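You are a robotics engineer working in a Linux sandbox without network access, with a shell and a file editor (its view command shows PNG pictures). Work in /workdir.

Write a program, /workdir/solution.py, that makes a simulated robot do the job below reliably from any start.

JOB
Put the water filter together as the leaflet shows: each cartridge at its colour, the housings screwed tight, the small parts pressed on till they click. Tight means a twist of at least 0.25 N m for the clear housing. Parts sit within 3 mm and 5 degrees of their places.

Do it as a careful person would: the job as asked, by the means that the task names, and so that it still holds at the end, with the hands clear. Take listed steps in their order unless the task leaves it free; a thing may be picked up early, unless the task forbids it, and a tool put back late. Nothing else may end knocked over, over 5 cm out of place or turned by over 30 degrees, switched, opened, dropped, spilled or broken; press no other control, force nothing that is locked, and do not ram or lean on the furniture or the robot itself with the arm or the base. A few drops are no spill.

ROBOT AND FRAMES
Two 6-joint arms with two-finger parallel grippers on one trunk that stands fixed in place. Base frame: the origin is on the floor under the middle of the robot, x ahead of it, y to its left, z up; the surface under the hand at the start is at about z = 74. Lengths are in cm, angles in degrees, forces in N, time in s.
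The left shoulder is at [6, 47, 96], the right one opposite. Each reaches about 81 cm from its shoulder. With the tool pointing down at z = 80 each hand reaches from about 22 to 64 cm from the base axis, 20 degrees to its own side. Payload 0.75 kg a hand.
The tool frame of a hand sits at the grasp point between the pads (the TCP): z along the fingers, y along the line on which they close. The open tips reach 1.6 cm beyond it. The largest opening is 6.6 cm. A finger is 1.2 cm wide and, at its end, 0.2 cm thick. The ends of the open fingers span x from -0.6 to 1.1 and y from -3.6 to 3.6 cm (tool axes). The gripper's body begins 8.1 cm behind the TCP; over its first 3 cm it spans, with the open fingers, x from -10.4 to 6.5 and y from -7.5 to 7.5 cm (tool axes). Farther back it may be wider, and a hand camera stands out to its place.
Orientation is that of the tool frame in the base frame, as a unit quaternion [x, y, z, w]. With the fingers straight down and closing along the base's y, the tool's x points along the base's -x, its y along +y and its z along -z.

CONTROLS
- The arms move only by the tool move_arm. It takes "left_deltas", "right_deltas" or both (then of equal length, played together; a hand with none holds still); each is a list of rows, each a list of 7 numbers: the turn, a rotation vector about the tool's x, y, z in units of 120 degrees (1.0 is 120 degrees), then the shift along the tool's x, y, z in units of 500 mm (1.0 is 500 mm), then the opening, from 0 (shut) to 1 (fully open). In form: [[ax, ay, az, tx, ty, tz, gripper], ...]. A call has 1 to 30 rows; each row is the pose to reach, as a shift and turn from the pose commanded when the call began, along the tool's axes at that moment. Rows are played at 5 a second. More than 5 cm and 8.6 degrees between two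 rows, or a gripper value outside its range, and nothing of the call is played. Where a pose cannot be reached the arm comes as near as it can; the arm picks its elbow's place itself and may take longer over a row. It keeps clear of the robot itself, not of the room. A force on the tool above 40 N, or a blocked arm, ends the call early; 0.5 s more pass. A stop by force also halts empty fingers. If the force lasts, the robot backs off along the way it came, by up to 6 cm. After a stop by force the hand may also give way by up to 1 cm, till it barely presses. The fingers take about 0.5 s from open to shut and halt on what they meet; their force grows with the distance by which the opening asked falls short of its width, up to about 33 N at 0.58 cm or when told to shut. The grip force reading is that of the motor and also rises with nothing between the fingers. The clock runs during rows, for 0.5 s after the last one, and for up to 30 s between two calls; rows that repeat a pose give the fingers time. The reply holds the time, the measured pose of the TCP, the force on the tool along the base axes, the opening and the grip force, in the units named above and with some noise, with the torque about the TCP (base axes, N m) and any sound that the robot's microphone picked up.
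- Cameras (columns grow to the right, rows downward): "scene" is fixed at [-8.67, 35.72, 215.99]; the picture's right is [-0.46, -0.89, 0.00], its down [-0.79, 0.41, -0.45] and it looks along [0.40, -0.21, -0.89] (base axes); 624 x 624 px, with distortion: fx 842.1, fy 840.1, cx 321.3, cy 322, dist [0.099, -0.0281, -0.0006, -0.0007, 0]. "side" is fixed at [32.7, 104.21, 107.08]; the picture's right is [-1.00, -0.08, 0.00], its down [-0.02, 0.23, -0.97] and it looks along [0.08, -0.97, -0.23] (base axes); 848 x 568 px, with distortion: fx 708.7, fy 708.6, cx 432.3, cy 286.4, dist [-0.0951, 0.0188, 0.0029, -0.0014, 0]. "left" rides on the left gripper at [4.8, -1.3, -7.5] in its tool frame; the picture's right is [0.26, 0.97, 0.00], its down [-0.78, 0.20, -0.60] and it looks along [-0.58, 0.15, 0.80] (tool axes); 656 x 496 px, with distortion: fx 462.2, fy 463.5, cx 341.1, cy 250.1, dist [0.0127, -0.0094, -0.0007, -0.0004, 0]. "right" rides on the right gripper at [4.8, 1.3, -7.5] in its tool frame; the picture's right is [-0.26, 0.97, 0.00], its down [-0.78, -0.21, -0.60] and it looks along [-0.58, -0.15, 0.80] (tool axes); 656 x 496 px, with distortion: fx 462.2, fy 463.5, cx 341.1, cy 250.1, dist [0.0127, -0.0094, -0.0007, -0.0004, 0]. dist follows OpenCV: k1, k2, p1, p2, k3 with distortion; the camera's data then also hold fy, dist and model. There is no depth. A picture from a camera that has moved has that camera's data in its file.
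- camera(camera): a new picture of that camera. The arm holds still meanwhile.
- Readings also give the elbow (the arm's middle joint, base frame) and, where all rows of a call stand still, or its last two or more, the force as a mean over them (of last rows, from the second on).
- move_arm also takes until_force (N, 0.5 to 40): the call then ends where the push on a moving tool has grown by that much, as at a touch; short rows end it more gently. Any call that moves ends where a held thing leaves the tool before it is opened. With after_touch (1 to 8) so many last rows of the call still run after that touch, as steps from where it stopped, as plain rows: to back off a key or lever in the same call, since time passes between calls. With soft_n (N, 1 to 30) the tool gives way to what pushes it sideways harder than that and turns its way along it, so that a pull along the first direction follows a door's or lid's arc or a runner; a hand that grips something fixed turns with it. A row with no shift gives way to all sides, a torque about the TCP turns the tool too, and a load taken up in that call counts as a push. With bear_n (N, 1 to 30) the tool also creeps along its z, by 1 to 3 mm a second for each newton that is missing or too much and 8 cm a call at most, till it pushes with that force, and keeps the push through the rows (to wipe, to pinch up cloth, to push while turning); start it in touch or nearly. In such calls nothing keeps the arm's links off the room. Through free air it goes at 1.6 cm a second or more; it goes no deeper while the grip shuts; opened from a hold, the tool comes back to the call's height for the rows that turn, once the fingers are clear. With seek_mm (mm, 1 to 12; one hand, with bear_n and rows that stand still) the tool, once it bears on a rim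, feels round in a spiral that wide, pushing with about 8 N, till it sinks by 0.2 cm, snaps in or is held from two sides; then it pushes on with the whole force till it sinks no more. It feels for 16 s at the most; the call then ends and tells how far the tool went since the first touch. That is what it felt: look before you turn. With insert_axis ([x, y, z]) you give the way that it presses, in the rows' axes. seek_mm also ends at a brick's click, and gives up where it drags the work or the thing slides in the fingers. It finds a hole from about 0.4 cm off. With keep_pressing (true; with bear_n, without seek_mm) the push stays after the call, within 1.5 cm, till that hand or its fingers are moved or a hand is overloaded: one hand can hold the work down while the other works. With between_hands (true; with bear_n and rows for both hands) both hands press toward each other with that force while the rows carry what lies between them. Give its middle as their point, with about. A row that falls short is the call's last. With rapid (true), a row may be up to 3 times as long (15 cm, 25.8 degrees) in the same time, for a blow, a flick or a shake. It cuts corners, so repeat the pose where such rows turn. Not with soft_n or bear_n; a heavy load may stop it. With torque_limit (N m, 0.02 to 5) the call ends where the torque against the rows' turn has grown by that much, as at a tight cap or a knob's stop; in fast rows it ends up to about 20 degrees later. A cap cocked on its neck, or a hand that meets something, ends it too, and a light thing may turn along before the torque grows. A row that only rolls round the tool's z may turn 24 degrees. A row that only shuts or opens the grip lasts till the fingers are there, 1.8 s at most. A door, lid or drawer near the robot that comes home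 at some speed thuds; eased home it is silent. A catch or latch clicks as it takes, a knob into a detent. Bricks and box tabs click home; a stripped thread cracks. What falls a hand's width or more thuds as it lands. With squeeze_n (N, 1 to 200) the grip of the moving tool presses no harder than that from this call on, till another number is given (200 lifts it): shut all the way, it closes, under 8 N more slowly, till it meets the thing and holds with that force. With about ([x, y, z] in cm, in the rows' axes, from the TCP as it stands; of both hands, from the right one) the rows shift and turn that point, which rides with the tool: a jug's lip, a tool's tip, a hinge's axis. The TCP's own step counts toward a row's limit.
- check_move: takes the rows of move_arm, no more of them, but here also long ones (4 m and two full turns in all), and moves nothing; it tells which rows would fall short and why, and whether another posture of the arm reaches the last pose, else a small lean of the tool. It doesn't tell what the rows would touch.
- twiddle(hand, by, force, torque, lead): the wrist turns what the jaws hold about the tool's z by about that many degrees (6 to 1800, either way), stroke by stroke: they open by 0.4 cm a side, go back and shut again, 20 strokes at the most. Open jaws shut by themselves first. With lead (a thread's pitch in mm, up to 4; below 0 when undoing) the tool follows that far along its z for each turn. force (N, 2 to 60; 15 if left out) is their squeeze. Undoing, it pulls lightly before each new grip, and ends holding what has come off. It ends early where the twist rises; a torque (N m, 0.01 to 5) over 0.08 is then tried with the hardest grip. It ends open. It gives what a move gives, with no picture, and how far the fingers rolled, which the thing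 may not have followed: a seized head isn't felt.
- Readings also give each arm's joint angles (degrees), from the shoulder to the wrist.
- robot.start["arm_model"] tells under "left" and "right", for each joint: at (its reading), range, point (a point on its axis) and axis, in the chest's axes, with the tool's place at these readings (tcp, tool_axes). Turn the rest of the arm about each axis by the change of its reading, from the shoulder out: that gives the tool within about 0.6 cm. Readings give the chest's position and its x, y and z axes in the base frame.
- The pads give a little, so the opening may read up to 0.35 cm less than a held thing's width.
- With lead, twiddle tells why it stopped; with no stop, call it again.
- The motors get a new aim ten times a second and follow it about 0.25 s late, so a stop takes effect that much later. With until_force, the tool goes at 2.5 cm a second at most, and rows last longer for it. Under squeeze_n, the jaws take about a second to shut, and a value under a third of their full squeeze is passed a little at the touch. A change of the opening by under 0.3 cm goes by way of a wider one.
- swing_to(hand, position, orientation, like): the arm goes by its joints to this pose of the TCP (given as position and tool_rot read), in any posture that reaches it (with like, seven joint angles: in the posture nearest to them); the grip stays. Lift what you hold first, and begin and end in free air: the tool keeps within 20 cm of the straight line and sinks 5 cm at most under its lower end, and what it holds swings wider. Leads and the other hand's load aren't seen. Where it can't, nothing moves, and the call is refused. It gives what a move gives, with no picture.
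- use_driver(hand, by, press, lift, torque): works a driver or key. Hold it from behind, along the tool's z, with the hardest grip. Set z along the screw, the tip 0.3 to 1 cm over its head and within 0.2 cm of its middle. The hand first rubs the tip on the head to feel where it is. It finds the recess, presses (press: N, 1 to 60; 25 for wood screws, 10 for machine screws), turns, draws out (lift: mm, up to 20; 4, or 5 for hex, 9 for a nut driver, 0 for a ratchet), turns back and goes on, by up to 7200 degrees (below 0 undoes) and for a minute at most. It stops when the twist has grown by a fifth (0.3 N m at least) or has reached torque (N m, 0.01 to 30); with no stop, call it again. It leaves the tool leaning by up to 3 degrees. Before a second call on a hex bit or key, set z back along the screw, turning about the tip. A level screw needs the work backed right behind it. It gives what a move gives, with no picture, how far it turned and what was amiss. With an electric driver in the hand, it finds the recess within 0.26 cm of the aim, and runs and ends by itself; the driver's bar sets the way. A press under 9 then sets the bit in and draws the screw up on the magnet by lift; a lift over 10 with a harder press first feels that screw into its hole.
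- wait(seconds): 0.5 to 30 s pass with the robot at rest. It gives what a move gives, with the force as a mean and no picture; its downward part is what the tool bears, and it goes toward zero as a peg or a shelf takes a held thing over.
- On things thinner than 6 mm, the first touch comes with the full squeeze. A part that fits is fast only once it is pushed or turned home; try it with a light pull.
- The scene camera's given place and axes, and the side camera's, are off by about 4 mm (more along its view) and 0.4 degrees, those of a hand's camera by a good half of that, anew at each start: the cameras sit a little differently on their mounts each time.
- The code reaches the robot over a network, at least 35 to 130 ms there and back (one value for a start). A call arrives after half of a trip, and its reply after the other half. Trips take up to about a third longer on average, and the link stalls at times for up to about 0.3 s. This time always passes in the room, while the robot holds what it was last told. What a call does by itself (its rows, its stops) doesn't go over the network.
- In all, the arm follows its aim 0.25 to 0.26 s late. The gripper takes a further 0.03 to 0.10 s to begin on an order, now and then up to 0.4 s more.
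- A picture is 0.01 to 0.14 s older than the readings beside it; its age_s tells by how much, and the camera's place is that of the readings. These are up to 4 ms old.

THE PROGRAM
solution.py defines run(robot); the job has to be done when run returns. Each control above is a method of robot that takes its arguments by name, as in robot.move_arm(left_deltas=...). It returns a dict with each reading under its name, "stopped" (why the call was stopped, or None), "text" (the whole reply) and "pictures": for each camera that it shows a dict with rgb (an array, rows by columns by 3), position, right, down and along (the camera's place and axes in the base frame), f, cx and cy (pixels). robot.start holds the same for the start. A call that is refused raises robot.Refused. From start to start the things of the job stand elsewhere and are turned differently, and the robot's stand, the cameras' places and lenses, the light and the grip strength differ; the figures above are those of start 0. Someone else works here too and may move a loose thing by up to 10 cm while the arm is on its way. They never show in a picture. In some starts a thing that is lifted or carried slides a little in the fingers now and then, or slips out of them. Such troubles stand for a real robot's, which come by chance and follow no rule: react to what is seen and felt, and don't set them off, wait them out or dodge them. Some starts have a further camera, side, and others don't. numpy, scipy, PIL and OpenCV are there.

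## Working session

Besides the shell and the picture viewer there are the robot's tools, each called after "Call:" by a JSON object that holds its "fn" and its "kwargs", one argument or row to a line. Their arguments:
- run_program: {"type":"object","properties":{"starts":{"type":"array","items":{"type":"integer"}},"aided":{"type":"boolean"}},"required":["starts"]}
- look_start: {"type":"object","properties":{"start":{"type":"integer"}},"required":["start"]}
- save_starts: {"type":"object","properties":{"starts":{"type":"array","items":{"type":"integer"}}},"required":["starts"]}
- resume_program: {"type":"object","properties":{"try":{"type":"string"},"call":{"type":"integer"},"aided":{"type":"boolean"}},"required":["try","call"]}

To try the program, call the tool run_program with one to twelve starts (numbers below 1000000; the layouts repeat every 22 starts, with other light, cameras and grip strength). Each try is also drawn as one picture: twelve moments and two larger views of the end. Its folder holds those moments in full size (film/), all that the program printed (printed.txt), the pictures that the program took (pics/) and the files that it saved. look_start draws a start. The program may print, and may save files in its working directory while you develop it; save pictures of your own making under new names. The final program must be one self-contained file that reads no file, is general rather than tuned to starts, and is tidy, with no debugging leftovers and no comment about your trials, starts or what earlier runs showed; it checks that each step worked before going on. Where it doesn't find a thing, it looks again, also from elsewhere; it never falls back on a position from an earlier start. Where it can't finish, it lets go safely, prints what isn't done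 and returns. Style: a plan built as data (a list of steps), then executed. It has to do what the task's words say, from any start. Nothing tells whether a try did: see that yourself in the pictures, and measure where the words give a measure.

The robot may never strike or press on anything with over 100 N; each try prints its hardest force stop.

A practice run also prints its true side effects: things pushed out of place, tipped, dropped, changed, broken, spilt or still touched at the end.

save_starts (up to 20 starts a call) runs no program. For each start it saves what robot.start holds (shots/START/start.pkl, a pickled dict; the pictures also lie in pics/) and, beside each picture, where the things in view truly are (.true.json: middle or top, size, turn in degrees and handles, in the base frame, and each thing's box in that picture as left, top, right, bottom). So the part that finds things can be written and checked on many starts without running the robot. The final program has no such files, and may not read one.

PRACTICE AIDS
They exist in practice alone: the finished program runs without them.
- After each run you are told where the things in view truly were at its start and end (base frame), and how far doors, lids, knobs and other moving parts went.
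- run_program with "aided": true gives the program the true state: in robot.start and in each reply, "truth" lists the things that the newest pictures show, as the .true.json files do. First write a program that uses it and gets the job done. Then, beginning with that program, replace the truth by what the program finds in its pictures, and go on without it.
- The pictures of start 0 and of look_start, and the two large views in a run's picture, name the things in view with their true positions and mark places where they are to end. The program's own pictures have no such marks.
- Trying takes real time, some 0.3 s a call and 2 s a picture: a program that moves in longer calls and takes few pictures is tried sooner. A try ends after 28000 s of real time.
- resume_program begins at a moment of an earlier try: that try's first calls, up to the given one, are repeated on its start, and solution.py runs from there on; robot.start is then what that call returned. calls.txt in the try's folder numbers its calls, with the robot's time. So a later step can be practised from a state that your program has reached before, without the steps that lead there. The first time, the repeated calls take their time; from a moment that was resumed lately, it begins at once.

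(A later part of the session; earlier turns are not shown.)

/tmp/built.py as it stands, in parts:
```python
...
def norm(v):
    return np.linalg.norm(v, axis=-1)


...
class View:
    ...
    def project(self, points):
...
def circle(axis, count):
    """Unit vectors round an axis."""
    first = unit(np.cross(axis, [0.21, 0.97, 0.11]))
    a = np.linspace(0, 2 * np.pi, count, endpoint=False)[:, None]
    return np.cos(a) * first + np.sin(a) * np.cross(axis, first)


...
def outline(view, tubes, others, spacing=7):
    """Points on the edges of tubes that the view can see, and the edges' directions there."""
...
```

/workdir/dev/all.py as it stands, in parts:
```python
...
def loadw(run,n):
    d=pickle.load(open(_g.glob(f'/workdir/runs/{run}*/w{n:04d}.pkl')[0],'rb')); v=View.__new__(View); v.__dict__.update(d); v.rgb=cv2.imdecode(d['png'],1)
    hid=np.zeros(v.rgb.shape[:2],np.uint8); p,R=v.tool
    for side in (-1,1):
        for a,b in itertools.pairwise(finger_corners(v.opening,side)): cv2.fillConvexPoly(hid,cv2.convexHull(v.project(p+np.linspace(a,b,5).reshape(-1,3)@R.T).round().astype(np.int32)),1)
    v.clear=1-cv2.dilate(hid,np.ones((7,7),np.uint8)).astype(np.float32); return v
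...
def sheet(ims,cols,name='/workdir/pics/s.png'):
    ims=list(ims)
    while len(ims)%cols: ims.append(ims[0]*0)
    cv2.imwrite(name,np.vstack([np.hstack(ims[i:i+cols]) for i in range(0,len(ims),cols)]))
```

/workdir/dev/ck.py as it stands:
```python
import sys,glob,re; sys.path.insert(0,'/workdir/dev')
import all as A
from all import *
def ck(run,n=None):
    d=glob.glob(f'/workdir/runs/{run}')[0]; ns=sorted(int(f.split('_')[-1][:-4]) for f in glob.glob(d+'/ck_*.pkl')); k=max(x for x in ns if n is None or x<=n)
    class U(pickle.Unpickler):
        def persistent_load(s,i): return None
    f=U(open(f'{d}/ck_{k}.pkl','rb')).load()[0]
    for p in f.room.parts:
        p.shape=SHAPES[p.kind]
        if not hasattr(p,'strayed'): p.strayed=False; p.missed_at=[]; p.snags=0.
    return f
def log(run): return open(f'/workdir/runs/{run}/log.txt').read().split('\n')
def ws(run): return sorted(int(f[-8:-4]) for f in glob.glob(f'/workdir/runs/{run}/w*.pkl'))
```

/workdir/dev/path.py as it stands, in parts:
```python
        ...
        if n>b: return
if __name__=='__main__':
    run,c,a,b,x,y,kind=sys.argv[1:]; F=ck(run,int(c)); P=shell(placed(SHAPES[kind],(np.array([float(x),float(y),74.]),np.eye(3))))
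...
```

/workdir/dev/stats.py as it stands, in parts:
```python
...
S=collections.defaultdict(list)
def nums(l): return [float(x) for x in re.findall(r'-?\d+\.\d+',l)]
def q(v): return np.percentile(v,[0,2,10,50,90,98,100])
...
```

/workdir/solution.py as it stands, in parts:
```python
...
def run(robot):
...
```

View /workdir/pics/s.png

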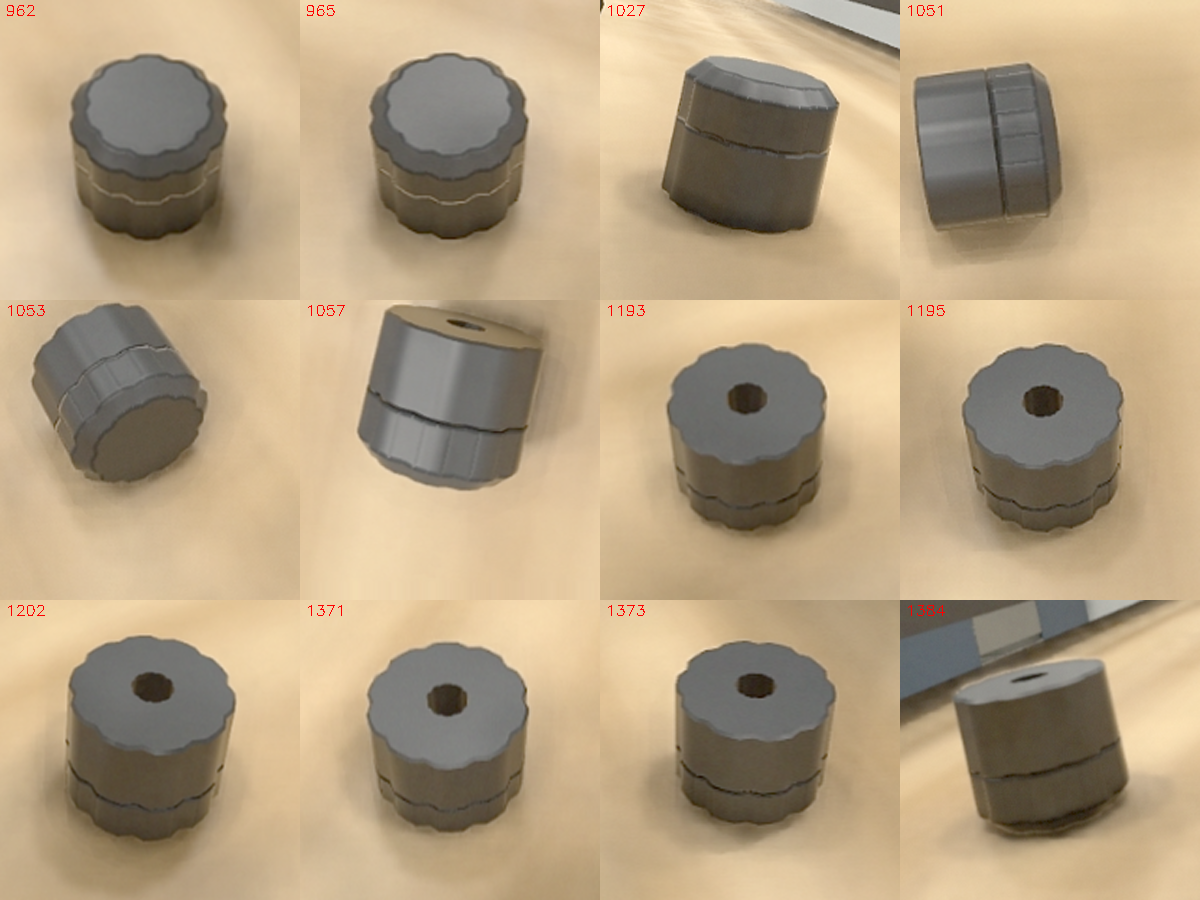

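```bash
cd /workdir; cat > /tmp/t3.py <<'E'
from ck import *
def crop(run,n,P,r=3,sz=300,T=None):
    n=max(k for k in ws(run) if k<=n); v=loadw(run,n); P=np.array(P,float); c=v.project(P); d=norm(v.p-P); s=int(r*460/d)
    im=np.clip((v.rgb[...,::-1]/np.percentile(v.rgb,99))**.6*245,0,255).astype(np.uint8)
    im=cv2.resize(cv2.getRectSubPix(im,(2*s,2*s),tuple(map(float,c))),(sz,sz),interpolation=cv2.INTER_CUBIC)
    if T is not None:
        for p in v.project(outline(v,T,NOTHING,4)[0]): cv2.circle(im,tuple((((p-c)/s+1)*sz/2*8).round().astype(int)),8,(255,0,255),-1,cv2.LINE_AA,3)
    im=im[::-1,::-1].copy(); cv2.putText(im,f'{run[-3:]} {n}',(5,15),0,.5,(0,0,255),1); return im
if __name__=='__main__':
  ims=[crop('030_start106',n,P) for n,P in ((812,(62.5,-37.4,75.5)),(814,(62.5,-37.4,75.5)),(826,(62.5,-37.4,75.5)),(850,(30.3,5.8,75.5)),(866,(30.3,5.8,75.5)),(888,(51.3,1.4,79.2)),(890,(51.3,1.4,79.2)))]
  ims+=[crop('030_start104',n,P) for n,P in ((939,(42.7,-34.5,75.5)),(951,(42.7,-34.5,75.5)),(977,(53,6.2,79.2)))]
  for s in (106,104,92):
    L=log(f'030_start{s}'); k=[i for i,l in enumerate(L) if 'pick yellow' in l][0]; P=np.array(re.findall(r'-?\d+\.\d+',L[k])[:3],float)+[0,0,1]
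    ims+=[crop(f'030_start{s}',int(l.split()[0]),P,2.5) for l in L[k:k+8] if 'locate yellow' in l][:2]
  sheet(ims,4,'/workdir/pics/s.png')
E
dev/py /tmp/t3.py; cp /tmp/t3.py dev/crop.py
```

```text
(no output)
```

View /workdir/pics/s.png

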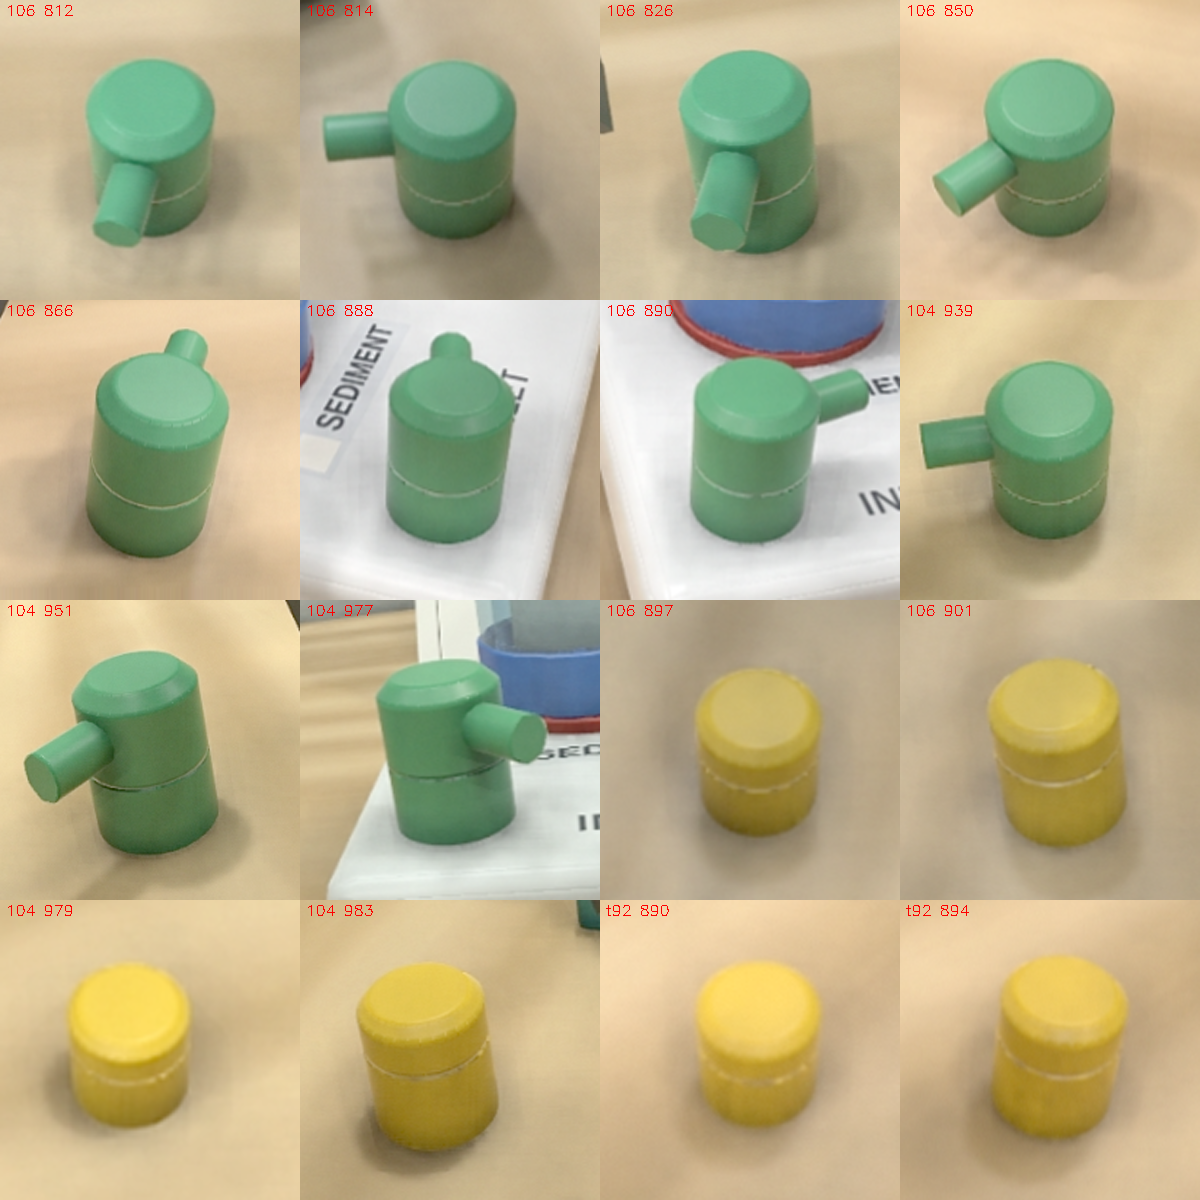

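```bash
cd /workdir; grep -n -B7 -A9 "TROUBLE the arm was\|TROUBLE the base" runs/030_start99/log.txt | cut -c1-190;  sed -n '/checkpoint.*spout/,/checkpoint.*None/p' runs/030_start99/log.txt | grep -v " pull " | cut -c1-170 | awk 'NR<26 || NR>48'; grep -B5 -A6 "TROUBLE" runs/030_start93/log.txt runs/030_start97/log.txt -h | cut -c1-170
```

```text
84- 204 locate red seal [-0.08 0.12 -0.10] [0.00 -0.00 0.00] 0.75 0.92 1.00
85- 208 locate red seal [0.01 -0.06 -0.05] [0.00 -0.00 -0.00] 0.81 0.87 0.82
86- 212 at grasp [-0.17 0.02 -0.06] [0.02 0.08 0.13] [0.80 -1.30 8.40] 1.00
87- 213 closed 5.74 5.86 [-0.17 0.01 -0.06] [0.00 0.11 0.22]
88- 215 in hand [-0.06 0.01 0.09] [-0.00 0.00 0.00] 0.67 1
89- 215 next stop 0.00 [67.01 29.21 77.56] True
90-   [216 t=320.8] heard: thud | stopped in row 7 (left hand): the held thing left the tool; the commanded pose is now the measured one
91: 216 TROUBLE the arm was stopped
92- 222 found red seal 0.66 ([43.90 4.60 73.93] [0.00 0.00 1.00] 0.00)
93- 222 pick red seal [43.90 4.60 73.93] left 0.19 18 260 3.37 True
94- 226 any slant 0.89
95- 226 locate red seal [-0.00 0.25 0.41] [10.01 3.71 -2.10] 0.89 0.92 0.93
96- 227 pick red seal [43.90 4.85 74.33] left 0.19 18 300 2.07 True
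97- 230 locate red seal [-0.01 -0.02 0.03] [-0.11 0.82 0.00] 0.85 0.92 0.93
98- 234 locate red seal [0.03 -0.01 -0.03] [0.20 -0.42 -0.00] 0.81 0.79 0.86
99- 238 at grasp [-0.10 0.10 -0.02] [0.25 0.08 -0.18] [0.30 -0.70 4.00] 1.00
100- 239 closed 5.80 5.86 [0.01 0.14 -0.04] [0.22 -0.10 -0.34]
--
343- 888 stroke True 89 [0.07 0.03 0.22] [66.99 29.20 86.61] [-3.30 -0.60 2.50] [-0.23 0.20 0.11] 5.49
344- 893 stroke True 89 [-0.05 0.17 0.06] [67.04 29.20 86.53] [-6.50 0.70 2.40] [-0.25 0.07 0.09] 5.49
345-   [898 t=1457.9] stopped in row 4 (left hand): the torque grew by the amount asked; the commanded pose is now the measured one
346- 898 stroke False 12 [-0.10 -0.03 0.14] [67.08 29.19 86.45] [-2.20 1.50 -3.70] [-0.17 -0.17 -0.27] 5.50
347-   [903 t=1463.5] stopped in row 2 (left hand): the torque grew by the amount asked; the commanded pose is now the measured one
348- 903 stroke False 1 [0.04 0.03 -0.31] [67.08 29.18 86.44] [-2.10 3.50 -4.50] [-0.32 -0.14 -0.48] 5.54
349- 910 base [0.10 -0.09 0.05] 2.55 0.34
350: 910 TROUBLE the base is not where it was
351- 920 base [0.05 -0.04 0.10] -0.18 0.44
352- 920 seated clear housing [0.01 0.12 -0.02] [0.27 -0.09 0.00] 0.53 0.54
353- 920 turning range 3.66 left 8.50 34 (380 290)
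354-   [924 t=1503.4] stopped in row 2 (left hand): the torque grew by the amount asked; the commanded pose is now the measured one
355- 924 stroke False 1 [-0.11 0.01 -0.08] [67.06 29.19 86.43] [-1.20 1.60 -3.70] [-0.44 -0.11 -0.40] 5.43
356-   [929 t=1508.6] stopped in row 2 (left hand): the torque grew by the amount asked; the commanded pose is now the measured one
357- 929 stroke False 0 [-0.10 -0.04 -0.45] [67.07 29.18 86.43] [-1.50 2.20 -4.30] [-0.46 -0.27 -0.48] 5.46
358- 936 base [0.04 0.02 -0.02] 0.37 0.42
359- 936 seated clear housing [-0.00 0.08 -0.03] [0.31 -0.02 -0.00] 0.59 0.52
== checkpoint 1051 t=1693.5 real=2413 ('spout', 'chrome', (13.5, 3.0), 0) mem=327 cpu=156
== checkpoint 1051 t=1693.5 real=2413 ('spout', 'chrome', (13.5, 3.0), 0) mem=327 cpu=156
1051 pick chrome spout [29.55 0.75 73.93] left 5.40 41 70 4.70 True
1055 locate chrome spout [0.33 -0.86 -0.08] [0.00 -0.00 -6.91] 0.50 0.59 1.00
1059 locate chrome spout [0.01 -0.02 -0.03] [-0.00 0.00 -0.10] 0.52 0.52 0.55
1063 at grasp [0.06 -0.00 0.01] [0.15 -0.05 -0.10] [-0.70 2.70 1.50] 0.78
1064 closed 0.83 0.80 [-0.02 -0.01 0.04] [0.10 -0.14 0.03]
1066 in hand [-0.09 0.01 0.17] [0.00 0.00 0.00] 0.67 1
1066 next stop 2.44 [64.20 3.94 77.55] True
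1071 in hand [0.34 -0.02 0.20] [0.10 1.66 -0.08] 0.54 2
1077 offer [0.00 0.00 0.00] [0.07 -0.16 1.07] 1.10 [-6.10 4.70 4.70]
1080 in hand [-0.00 -0.00 0.07] [-0.00 0.00 -0.00] 0.46 1
1086 offer [0.08 0.00 0.00] [0.18 -0.05 0.92] 1.10 [-2.00 2.00 2.90]
1089 in hand [-0.00 0.00 -0.06] [0.00 -0.00 0.00] 0.52 1
1095 offer [-0.07 0.07 0.00] [0.07 -0.23 1.09] 1.10 [-0.40 0.40 3.90]
1098 in hand [-0.00 0.00 0.01] [0.00 -0.00 0.00] 0.50 1
1102 offer [0.01 -0.12 0.00] [0.22 -0.35 1.05] 1.10 [0.80 -0.30 5.70]
1105 in hand [0.03 -0.00 0.19] [0.00 0.00 0.00] 0.56 1
1111 offer [0.08 0.11 0.00] [0.16 0.08 0.91] 1.10 [-6.20 5.20 6.30]
1114 in hand [-0.00 -0.01 0.00] [0.00 0.00 0.00] 0.51 1
1120 offer [-0.15 -0.03 0.00] [0.18 -0.08 0.90] 1.10 [0.30 -1.20 4.80]
1123 in hand [-0.00 -0.00 0.02] [-0.00 0.00 -0.00] 0.52 1
1129 offer [0.14 -0.09 0.00] [0.26 -0.15 0.93] 1.10 [-1.10 -0.10 2.80]
1132 in hand [-0.00 -0.00 0.00] [-0.00 0.00 -0.00] 0.53 1
1138 offer [-0.05 0.18 0.00] [0.12 0.22 0.89] 1.10 [-3.20 2.70 4.20]
1217 at grasp [-0.05 -0.08 0.09] [-0.19 -0.27 -0.16] [-0.40 0.40 1.80] 0.83
1218 closed 0.81 0.80 [-0.06 -0.06 0.08] [-0.17 -0.44 -0.41]
1220 in hand [0.05 -0.00 0.14] [-0.00 -0.00 -0.00] 0.45 1
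1220 next stop 0.59 [64.35 3.86 77.59] True
1224 in hand [-0.01 -0.00 0.07] [-0.00 -0.00 -0.00] 0.43 1
1230 offer [0.00 0.00 0.00] [0.28 -0.18 1.46] 1.10 [0.10 0.60 0.10]
1233 in hand [-0.01 -0.01 0.07] [0.00 0.00 0.00] 0.40 1
1239 offer [0.08 0.00 0.00] [0.22 0.06 0.79] 1.10 [-3.20 2.80 3.10]
   [1241 t=1942.7] heard: snap
1241 press 4 [0.06 0.04 -0.17] [6.80 -5.30 5.20] snap
1248 base [-0.02 -0.01 -0.02] 0.23 0.49
1248 seated chrome spout [0.01 -0.05 -0.02] [0.00 0.00 -0.58] 0.57 0.53
== checkpoint 1248 t=1950.3 real=2792 None mem=327 cpu=176
== checkpoint 236 t=355.9 real=455 ('end cap', 'blue', (-12.0, 2.5), 0) mem=315 cpu=45
 236 pick blue end cap [47.23 -1.33 74.38] right 1.95 41 350 0.82 True
 241 base [0.01 0.04 -0.03] -0.16 0.81
 243 locate blue end cap [-0.33 0.02 -0.01] [-0.00 0.00 0.00] 0.61 0.77 1.00
 247 locate blue end cap [0.08 0.01 -0.12] [-0.00 0.00 0.00] 0.27 0.00 1.00
 247 TROUBLE the blue end cap is not where it was
 252 found blue end cap 0.67 ([39.70 -1.00 74.38] [0.00 0.00 1.00] 0.00)
 252 pick blue end cap [43.20 28.40 74.38] left 1.95 41 230 0.79 True
 256 base [0.01 -0.10 0.05] 0.08 0.78
 258 locate blue end cap [-0.43 -0.12 0.00] [-0.00 0.00 0.00] 0.27 0.47 1.00
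 261 any slant 0.80
 261 locate blue end cap [-0.37 -0.91 0.14] [-22.86 31.32 109.02] 0.80 0.74 1.00
--
 836 pull 0.30 [-0.19 -0.23 0.08] [0.45 0.33 -0.55] 0.11 [-13.70 10.60 5.40] 0.66
 837 pull 0.90 [-0.42 -0.50 0.05] [1.34 0.72 -1.80] 1.08 [-14.80 13.30 1.40] 0.66
 838 pull 1.50 [-0.55 -0.66 0.03] [2.42 1.04 -2.54] 2.02 [-12.10 12.70 0.00] 0.66
 839 pull 2.10 [-0.66 -0.79 0.04] [2.79 0.95 -2.94] 2.61 [-12.90 12.50 -1.10] 0.66
 840 pull 2.70 [-0.77 -0.92 0.04] [2.93 0.99 -3.22] 3.21 [-12.80 12.60 -1.60] 0.66
 840 TROUBLE a pose is out of reach
 845 too far 2.07 0.00 right (-15.00 -4.60) 61 [-2.00 0.00 0.00]
 849 base [0.01 0.06 -0.07] 0.46 0.66
 858 pull 0.30 [0.00 0.17 -0.04] [0.54 0.12 -0.66] 0.37 [14.30 0.70 -0.40] 0.98
 859 pull 0.90 [0.00 0.31 -0.02] [0.63 0.48 -1.12] 0.93 [14.30 -2.80 0.50] 0.98
 860 pull 1.50 [0.00 0.39 -0.02] [0.99 0.60 -1.36] 1.40 [16.10 -4.70 1.70] 0.98
   [861 t=1495.1] stops so far: 1 | stopped in row 1 (right hand): the arm was blocked; the commanded pose is now the measured one
--
== checkpoint 44 t=55.4 real=82 ('seal', 'red', (-12.0, 2.5), 0) mem=335 cpu=11
  44 too far 6.64 0.00 right (0.80 -4.80) 34 [-3.83 -3.21 0.00]
  44 pick blue end cap [52.30 -32.68 73.71] right 1.95 26 260 0.14 False
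  47 locate blue end cap [-0.08 -0.04 -0.02] [-0.00 0.00 0.00] 0.67 0.81 1.00
  51 locate blue end cap [0.04 -0.00 -0.06] [-0.00 0.00 0.00] 0.36 0.00 1.00
  51 TROUBLE the blue end cap is not where it was
  56 found blue end cap 0.71 ([44.95 -33.55 73.71] [0.00 0.00 1.00] 0.00)
  56 too far 6.64 0.00 right (0.80 -4.80) 34 [-3.83 -3.21 0.00]
  56 pick black knob [51.60 -19.90 73.71] right 1.50 18 40 0.20 False
  58 locate black knob [-0.10 -0.03 0.01] [-0.00 0.00 0.00] 0.64 0.58 1.00
  62 locate black knob [-0.03 -0.02 0.04] [-0.00 0.00 0.00] 0.59 0.47 1.00
  67 at grasp [0.00 -0.10 0.08] [-0.13 0.22 -0.04] [0.40 0.40 1.00] 0.88
```

```bash
cd /workdir && wc -l src/* && ls dev frozen keep && cat src/f_parts.py
```

```text
   125 src/a_kin.py
   139 src/b_arm.py
    98 src/c_view.py
   166 src/d_calib.py
   169 src/e_shape.py
    88 src/f_parts.py
   207 src/g_find.py
   172 src/h_room.py
   194 src/i_plan.py
   277 src/j_ways.py
   250 src/k_work.py
   387 src/l_fit.py
    61 src/m_job.py
  2333 total
dev:
__pycache__
all.py
ba.py
basefit.py
build.py
cal.py
cal3.pkl
calls.py
ck.py
colours.py
crop.py
ed.py
exp.py
fd.py
fingers.pkl
fingers.py
fingers2.py
fit.py
fit2.py
geo.py
geomfit.py
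grip.py
hook.py
ins.py
kin.py
lag.py
launch.sh
lay.py
live.py
mv.py
partfit.py
path.py
pl.py
plot.py
pu.py
py
rp.py
s3.py
sh.py
sheet.py
stats.py
sv.py
t.py
wv.py

frozen:
22123629
22124638
22130536
22131554
22140417
22152539
22174958

keep:
room_0.pkl
room_1.pkl
room_11.pkl
room_2.pkl
room_4.pkl
room_67.pkl
room_77.pkl
room_78.pkl
room_8.pkl
room_9.pkl
src_029
sv_44.pkl
sv_46.pkl
sv_50.pkl
sv_51.pkl
sv_52.pkl
sv_53.pkl
sv_54.pkl
sv_57.pkl
sv_59.pkl
sv_61.pkl
sv_67.pkl
sv_68.pkl
sv_69.pkl
sv_70.pkl
sv_71.pkl
sv_77.pkl
sv_78.pkl
sv_80.pkl
sv_82.pkl
sv_85.pkl


# ---------------------------------------------------------------- the filter
# A part's origin is the middle of its underside; the base's is the middle of its top, with x along it.

BASE_SIZE = np.array([35.0, 14.0, 3.6])
SOCKETS = [(-12.0, 2.5), (-3.5, 2.5), (5.0, 2.5)]
PATCH = (-2.4, -4.0)  # a socket's colour patch, from its middle
POSTS = {"elbow": (-15.0, -4.6), "drain cap": (0.8, -4.8), "spout": (13.5, 3.0), "knob": (13.5, -4.0)}
BASE_SHAPE = np.array(
    [upright(0, 1.37, 2.35, 2.0, at) for at in SOCKETS]
    + [upright(0.2, 1.5, 0.48, 0, at, ends=False) for at in SOCKETS]
    + [upright(0, 1.1, radius, 0, at) for at, radius in zip(POSTS.values(), (0.46, 0.39, 0.57, 0.33))])
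SWAN_NECK = [(x, 0, z) for x, z in ((0, 3.9), (0, 12.35), (0.3, 13.75), (1.4, 14.65), (3, 15.05), (4.65, 14.85),
                                    (5.75, 14.25), (6, 13.1), (6, 11.6))]
SHAPES = {name: np.array(tubes, float) for name, tubes in {
    "seal": [upright(0, 0.38, 2.93, 2.42)],
    "cartridge": [upright(0, 7.8, 1.95, 0.66)],
    "end cap": [upright(0, 0.85, 0.55), upright(0.85, 1.15, 1.7), upright(1.15, 2.28, 0.87)],
    "housing": [upright(0, 1.5, 2.87, 2.4), upright(1.5, 9.25, 2.78, ends=False, opaque=False),
                upright(1.5, 9.3, 2.42, opaque=False), upright(9.5, 9.7, 2.32, opaque=False)],
    "drain cap": [upright(0, 1.98, 0.97), upright(1.98, 2.16, 0.78)],
    "elbow": [upright(0, 2.79, 1.17), upright(2.79, 3.08, 0.9), [1.1, 0, 2.19, 2.4, 0, 2.19, 0.43, 0, 1, 1]],
    "spout": [upright(1.385, 3.4, 1.8), upright(0, 1.335, 1.8), upright(3.4, 3.6, 1.3, ends=False),
              upright(3.6, 3.8, 0.85, ends=False)]
    + [[*a, *b, 0.39, 0, 0, 1] for a, b in itertools.pairwise(SWAN_NECK)],
    "knob": [upright(0, 2.15, 1.46), upright(2.15, 2.47, 1.15)],
    "post": [upright(0, 1.1, 0.45)]}.items()}
NOTHING = np.zeros((0, 10))
RACK_HEIGHT, CLUTTER_HEIGHT = 1.6, 11.0

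# Colours as ranges of View.hues.
COLOURS = {name: np.array(hues).T for name, hues in {
    "red": [(0.55, 1.4), (-0.45, 0.0), (-1.8, 0.3)],
    "orange": [(0.42, 0.8), (-0.8, -0.36), (-1.4, 0.3)],
    "yellow": [(0.1, 0.45), (-1.8, -0.7), (-1.2, 0.3)],
    "green": [(-0.9, -0.35), (-0.7, -0.2), (-1.7, 0.2)],
    "blue": [(-1.0, -0.28), (0.38, 1.1), (-1.7, 0.3)],
    "clear": [(-0.4, -0.04), (-0.08, 0.4), (-1.5, -0.3)],
    "black": [(-0.1, 0.12), (-0.16, 0.14), (-2.8, -1.0)],
    "white": [(-0.04, 0.09), (-0.14, 0.06), (-0.7, 0.3)],
    "chrome": [(-0.1, 0.07), (-0.13, 0.12), (-2.5, 0.5)],
    "wood": [(0.15, 0.27), (-0.42, -0.24), (-0.55, 0.1)],
    "brown": [(0.15, 0.36), (-0.24, -0.1), (-2.0, -0.66)]}.items()}
WOOD = np.array([0.83, 0.685, 0.515])  # the table against the white of the base
PARTS = ([("seal", "red")] * 3 + [("cartridge", colour) for colour in ("orange", "black", "white")]
         + [("housing", "clear")] * 3 + [("end cap", "blue")] * 3
         + [("drain cap", "yellow"), ("elbow", "green"), ("knob", "black"), ("spout", "chrome")])
POINTED = ("elbow", "spout")  # the kinds that are not round
FLAT_TOPPED = ("end cap", "housing", "drain cap", "elbow", "knob")  # those that can stand upside down

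# For each kind the heights over the base at which it ends, at which it is let go, and of the lip it must clear.
Seat = collections.namedtuple("Seat", "end leave lip")
SEATS = {"seal": Seat(0.0, 0.0, 1.37), "cartridge": Seat(0.0, 0.0, 1.5), "end cap": Seat(6.95, 6.95, 7.8),
         "housing": Seat(0.4, 1.4, 9.25), **dict.fromkeys(POSTS, Seat(0.0, 0.0, 1.1))}
THREAD_PITCH = 0.33
Step = collections.namedtuple("Step", "kind colour at yaw")


class Part:
    def __init__(self, kind, colour):
        self.kind, self.colour, self.shape = kind, colour, SHAPES[kind]
        self.name = f"{colour} {kind}"
        self.pose = None  # in the room while it is loose and known
        self.seat = self.step = None  # its pose on the base and its step of the plan, once it is fitted
        self.strayed = False  # whether it has been lost and found again since it was last held
        self.missed_at = []  # where it seemed to be but was not
        self.snags = 0.0  # added costs of the arms and holds with which there was trouble

    def lose(self):
        self.pose = None
        return Trouble(f"the {self.name} is not where it was")


def resting(shape, R, at, floor):
    """The pose in which a shape with this turn rests on a floor, its middle over a spot."""
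    tubes = placed(shape, (np.zeros(3), R))
    slope = norm(unit(tubes[:, 3:6] - tubes[:, :3])[:, :2])
    lowest = (np.minimum(tubes[:, 2], tubes[:, 5]) - tubes[:, 6] * slope).min()
    return np.r_[np.asarray(at)[:2] - middle(shape, (np.zeros(3), R))[:2], floor - lowest], R


def upside_down(shape, pose):
    return pose[0] + pose[1][:, 2] * shape[:, 5].max(), pose[1] @ rot_vec([180, 0, 0])


def middle(shape, pose):
    return pose[0] + pose[1][:, 2] * shape[:, 5].max() / 2
```

```bash
cd /workdir && cat src/k_work.py
```

```text
# ---------------------------------------------------------------- moving and looking

# The views from which an arm first sees the table: how far out, how far aside, how high and how much rolled.
TOUR = ((34, 0, 98, 0), (38, -25, 110, 15), (50, -20, 96, -20), (54, -10, 101, 5), (56, 8, 96, 25),
        (50, 22, 108, -25), (40, 25, 96, 0), (48, 4, 116, 30), (48, 0, 95, -35))


def parked(hand):
    azimuth = -84 if hand == "left" else 84
    return shoulder(hand) + 27 * heading(azimuth) + 5 * UP, tool_rot(azimuth)


def poses_facing(hand, centre):
    """Poses high above the table from which the hand's camera sees a spot from many sides."""
    side = 1 if hand == "left" else -1
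    for out, aside, z, roll in TOUR:
        p = shoulder(hand) + out * heading(bearing(centre - shoulder(hand)) + side * aside)
        p[2] = z
        d = centre - p
        tilt = np.clip(54 + np.degrees(np.arctan2(d[2], norm(d[:2]) + 7)), 0, 50)
        yield p, tool_rot(bearing(d) - 9 * side, tilt) @ rot_vec(side * roll * np.array([-0.58, 0.15 * side, 0.8]))


def poses_all_round(hand):
    """Poses from which the hand's camera sees the table all round its shoulder."""
    bearings = np.arange(-75, 51, 25) * (1 if hand == "left" else -1)
    return [(shoulder(hand) + out * heading(way) + 5 * UP, tool_rot(way, tilt))
            for out, tilt, ways in ((19, -8, bearings), (36, 0, bearings[::-1])) for way in ways]


class Lookout:
    """Moves the arms clear of things, one at a time, and keeps the picture of the room up to date."""

    def __init__(self, robot):
        self.robot, self.room = robot, None
        self.arms = [Arm(robot, hand) for hand in HANDS]
        self.cameras = {arm: HandCamera(arm) for arm in self.arms}
        self.arm = self.arms[0]  # the one that may be out over the table
        self.measured_by = None  # the arm whose camera last measured the base
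        self.part = self.held = None  # the part in the hand, and its pose in the tool frame
        self.scene_shift, self.scene_white = np.zeros(3), None
        self.doubted = []

    def reach(self, pose):
        q = self.arm.solve(*pose)
        if q is None:
            raise Trouble("a pose is out of reach")
        return q

    def follow(self, path):
        if not self.arm.follow(path, rest=1):
            raise Trouble("the arm was stopped")

    def travel(self, q):
        if np.abs(q - self.arm.q).max() > 1:
            load = placed(self.part.shape, self.held) if self.part else NOTHING
            self.follow(route(self.arm, q, self.room.points(), self.room.floor, load))

    def glide(self, pose, step=1.5):
        path = self.arm.line(self.arm.pose, pose, step)
        if path is None:
            raise Trouble("a pose is out of reach")
        self.follow(path)

    def park(self):
        self.travel(self.reach(parked(self.arm.hand)))
        if self.arm.stopped:
            self.arm.swing(*parked(self.arm.hand))

    def use(self, arm):
        if arm is not self.arm or arm.stopped:
            self.park()
            self.arm = arm

    def look(self):
        return self.cameras[self.arm].look()

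    def scene(self):
        view = View(self.robot.camera(camera="scene")["pictures"]["scene"])
        view.p, view.white = view.p + self.scene_shift, self.scene_white or white_of([view])
        return view

    def covers(self):
        """Tubes over the arms and what they hold."""
        load = placed(placed(self.part.shape, self.held), self.arm.pose) if self.part else NOTHING
        return np.vstack([load] + [arm_tubes(arm) for arm in self.arms])

    def tour(self, arm, poses):
        """Pictures from poses high above the table; the arm ends parked."""
        views = []
        for q in itertools.starmap(arm.solve, poses):
            if q is not None:
                arm.follow(arm.arc(arm.q, q), rest=1)
                views.append(self.cameras[arm].snap())
        arm.follow(arm.arc(arm.q, arm.solve(*parked(arm.hand))))
        arm.swing(*parked(arm.hand))
        return views

    def survey(self):
        """Calibrates the arms and finds all things; gives the cartridges' colours in the order of the sockets."""
        for arm in self.arms:
            arm.swing(*parked(arm.hand))
        scene = self.scene()
        self.scene_white = tuple(scene.white)
        guess = fit_base(BASE_SHAPE, find_base(scene), [scene], NOTHING, 1.8, 0.01)[0]
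        tours = [self.tour(arm, poses_facing(arm.hand, guess[0] + [6, 0, -2])) for arm in self.arms]
        spots, miss = calibrate(list(self.cameras.values()), tours)
        for camera, tour in zip(self.cameras.values(), tours):
            camera.white = white_of(tour)
            for view in tour:
                view.white = camera.white
        views, scene = tours[0][::2] + tours[1][::2], self.scene()
        guess = fit_base(BASE_SHAPE, find_base(scene), [scene], NOTHING, 1.8, 0.01)[0]
        base, share = fit_base(BASE_SHAPE, [guess], views, NOTHING, 1.8, 0.5)
        note('survey', miss, share, base[0], bearing(base[1][:, 0]), [arm.offset for arm in self.arms])
        if miss > 1 or share < 0.4:
            raise Trouble("the base is not found")
        self.scene_shift = self.scene_shift + base[0] - guess[0]
        scene.p = scene.p + base[0] - guess[0]
        self.room = Room(base, find_leaflet(spots, base))
        self.find_parts(scene, views, [False])
        self.room.map_clutter(scene, self.covers(), views)
        return read_patches(base, views)

    def missing(self):
        return [part for part in self.room.parts if part.pose is None and not part.seat and part is not self.part]

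    def find_parts(self, view, witnesses, ways):
        """Seeks the parts whose places are not known: standing, or also toppled."""
        for part in self.missing():
            score, pose = max((self.room.search(part, view, witnesses, self.covers(), toppled) for toppled in ways),
                              key=lambda found: found[0])
            note('found', part.name, score, pose and (pose[0], pose[1][:, 2], bearing(pose[1][:, 0])))
            if score > 0.16 + 0.12 * len(part.missed_at):
                self.room.put(part, pose, strayed=any(ways))

    def look_again(self):
        """Parks, and seeks the base if it has been moved and the parts whose places are not known."""
        self.park()
        scene, room = self.scene(), self.room
        if room.base_has_moved(scene, self.covers()):
            others = np.vstack([self.covers(), room.loose_tubes()])
            guess = min(find_base(scene), key=lambda pose: norm(turn_of(pose[1] @ room.base[1].T)))
            guesses = [(np.r_[guess[0][:2], room.base[0][2]], guess[1]), room.base]
            room.base = fit_base(room.filter_shape(), guesses, [scene], others, 1.8, 0.01)[0]
            self.measured_by = None
        for part in room.gone(scene, self.covers()):
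            part.pose = None
        self.find_parts(scene, [], [False, True])

    def look_round(self, part):
        """Seeks a part with the hands' cameras: round the base, and then all round each shoulder."""
        best = (0.0, None)
        for arm, poses in ([(arm, poses_facing(arm.hand, self.room.base[0] * [0.8, 1, 1])) for arm in self.arms]
                           + [(arm, poses_all_round(arm.hand)) for arm in self.arms]):
            if best[0] < 0.42:
                self.use(arm)
                self.park()
                views = self.tour(arm, poses)
                for view in views:
                    self.cameras[arm].place(view)
                covers = np.vstack([arm_tubes(other) for other in self.arms if other is not arm])
                for view, toppled in itertools.product(views, (False, True)):
                    witnesses = [other for other in views if other is not view]
                    best = max(best, self.room.search(part, view, witnesses, covers, toppled), key=lambda f: f[0])
                note('sought', part.name, best[0], best[1] and (best[1][0], best[1][1][:, 2]))
        if best[0] < 0.16:
            part.missed_at = []
            raise Trouble(f"the {part.name} is not found")
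        self.room.put(part, best[1], strayed=True)

    def watch(self):
        """Checks from above that nothing has been moved."""
        scene = self.scene()
        moved = self.room.gone(scene, self.covers()) + ["base"] * self.room.base_has_moved(scene, self.covers())
        moved = [thing for thing in moved if thing not in self.doubted]
        self.doubted += moved
        for part in self.room.loose():
            if part in moved:
                part.pose = None
        if moved:
            raise Trouble("something has been moved")

    def observe(self, tubes, others, count):
        """Pictures of the tubes from one or two sides."""
        views, mount = [], self.cameras[self.arm].mount
        self.arm.grip = 1.0
        for q in viewpoints(self.arm, mount, skin(tubes), self.room, others, count):
            self.travel(q)
            if self.arm.opening < FULL_OPENING - 0.2:
                self.arm.set_grip(FULL_OPENING)
            views.append(self.look())
        return views

    def inspect(self, kind, seat, *unsure):
        """Looks at a seat from two sides and measures the base anew, by all but the unsure parts on it."""
        room = self.room
        tubes = placed(SHAPES[kind], within(room.base, seat))
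        views = self.observe(tubes, room.tubes(unsure), 2)
        others = np.vstack([room.loose_tubes()] + [tubes] * len(unsure))
        base, share = room.base, 0.0
        for wide in (0.5, 2.0, 4.0):
            if share < (0.5 if wide < 4 else 0.4):
                base, share = max((base, share), fit_base(room.filter_shape(unsure), [room.base], views, others,
                                                          wide, 0.1), key=lambda fit: fit[1])
        note('base', base[0] - room.base[0], bearing(base[1][:, 0]) - bearing(room.base[1][:, 0]), share)
        if share < 0.34:
            raise Trouble("the base is not where it was")
        room.base, self.measured_by = base, self.arm
        return views

    def locate(self, part, views, wide, least=0.3):
        """Measures a loose part anew and tells if it is there; the last of the views must show it too."""
        others, (p, R) = self.room.tubes([part]), part.pose
        astray = self.room.astray(part)
        yaws = np.arange(-3, 4) * 5 * wide if R[2, 2] < 0.85 or part.kind in POINTED else [0]
        guesses = [(p, rot_z(yaw) @ R) for yaw in yaws]
        if astray and R[2, 2] > 0.999 and wide > 1:
            guesses += [(p + rise * UP, rot_vec(lean * heading(way)) @ R)
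                        for rise, lean in ((0.7, 16), (1.2, 0)) for way in range(0, 360, 45 if lean else 360)]
        if part.strayed and part.kind in FLAT_TOPPED and abs(R[2, 2]) > 0.85 and wide > 1:
            guesses += [upside_down(part.shape, guess) for guess in guesses[:len(yaws)]]
        spread = [0.3, 0.3, 0.04 + 0.1 * (len(views) > 1) + 0.2 * astray, *[0.01 + 3 * astray] * 2, len(yaws) - 0.99]
        found = sorted((best_near(part, [guess], views, others, wide) for guess in guesses), key=lambda item: -item[0])
        pose, share = max((fit_shape(part.shape, pose, views, others, spread, (10, 6, 4, 3, 2))
                           for _, pose in found[:3]), key=lambda fit: fit[1])
        if share < 0.45 and len(views) > 1 and wide > 1:
            pose, share = max((pose, share), any_slant(part, middle(part.shape, (p, R)), views, others),
                              key=lambda fit: fit[1])
            note('any slant', share)
        score = best_near(part, [pose], views[-1:], others, 0.15)[0]
        note('locate', part.name, pose[0] - p, turn_of(pose[1] @ R.T), share, score, shown(part, pose, views[-1], others))
        shot(views[-1], [placed(part.shape, pose)], 'locate')
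        if share < least or score < 0.15 and shown(part, pose, views[-1], others) > 0.2:
            return False
        part.pose = pose
        return True

    def examine(self, part):
        """Pictures by which a loose part is measured anew: from two sides, unless one leaves no doubt."""
        tubes, others = placed(part.shape, part.pose), self.room.tubes([part])
        plain = not (part.strayed or part.kind in POINTED or self.room.astray(part))
        for count, least in [(1, 0.4)] * plain + [(2, 0.3)]:
            views = self.observe(tubes, others, count)
            if self.locate(part, views, 1.5, least):
                return views
        part.missed_at.append(middle(part.shape, part.pose))
        raise part.lose()
```

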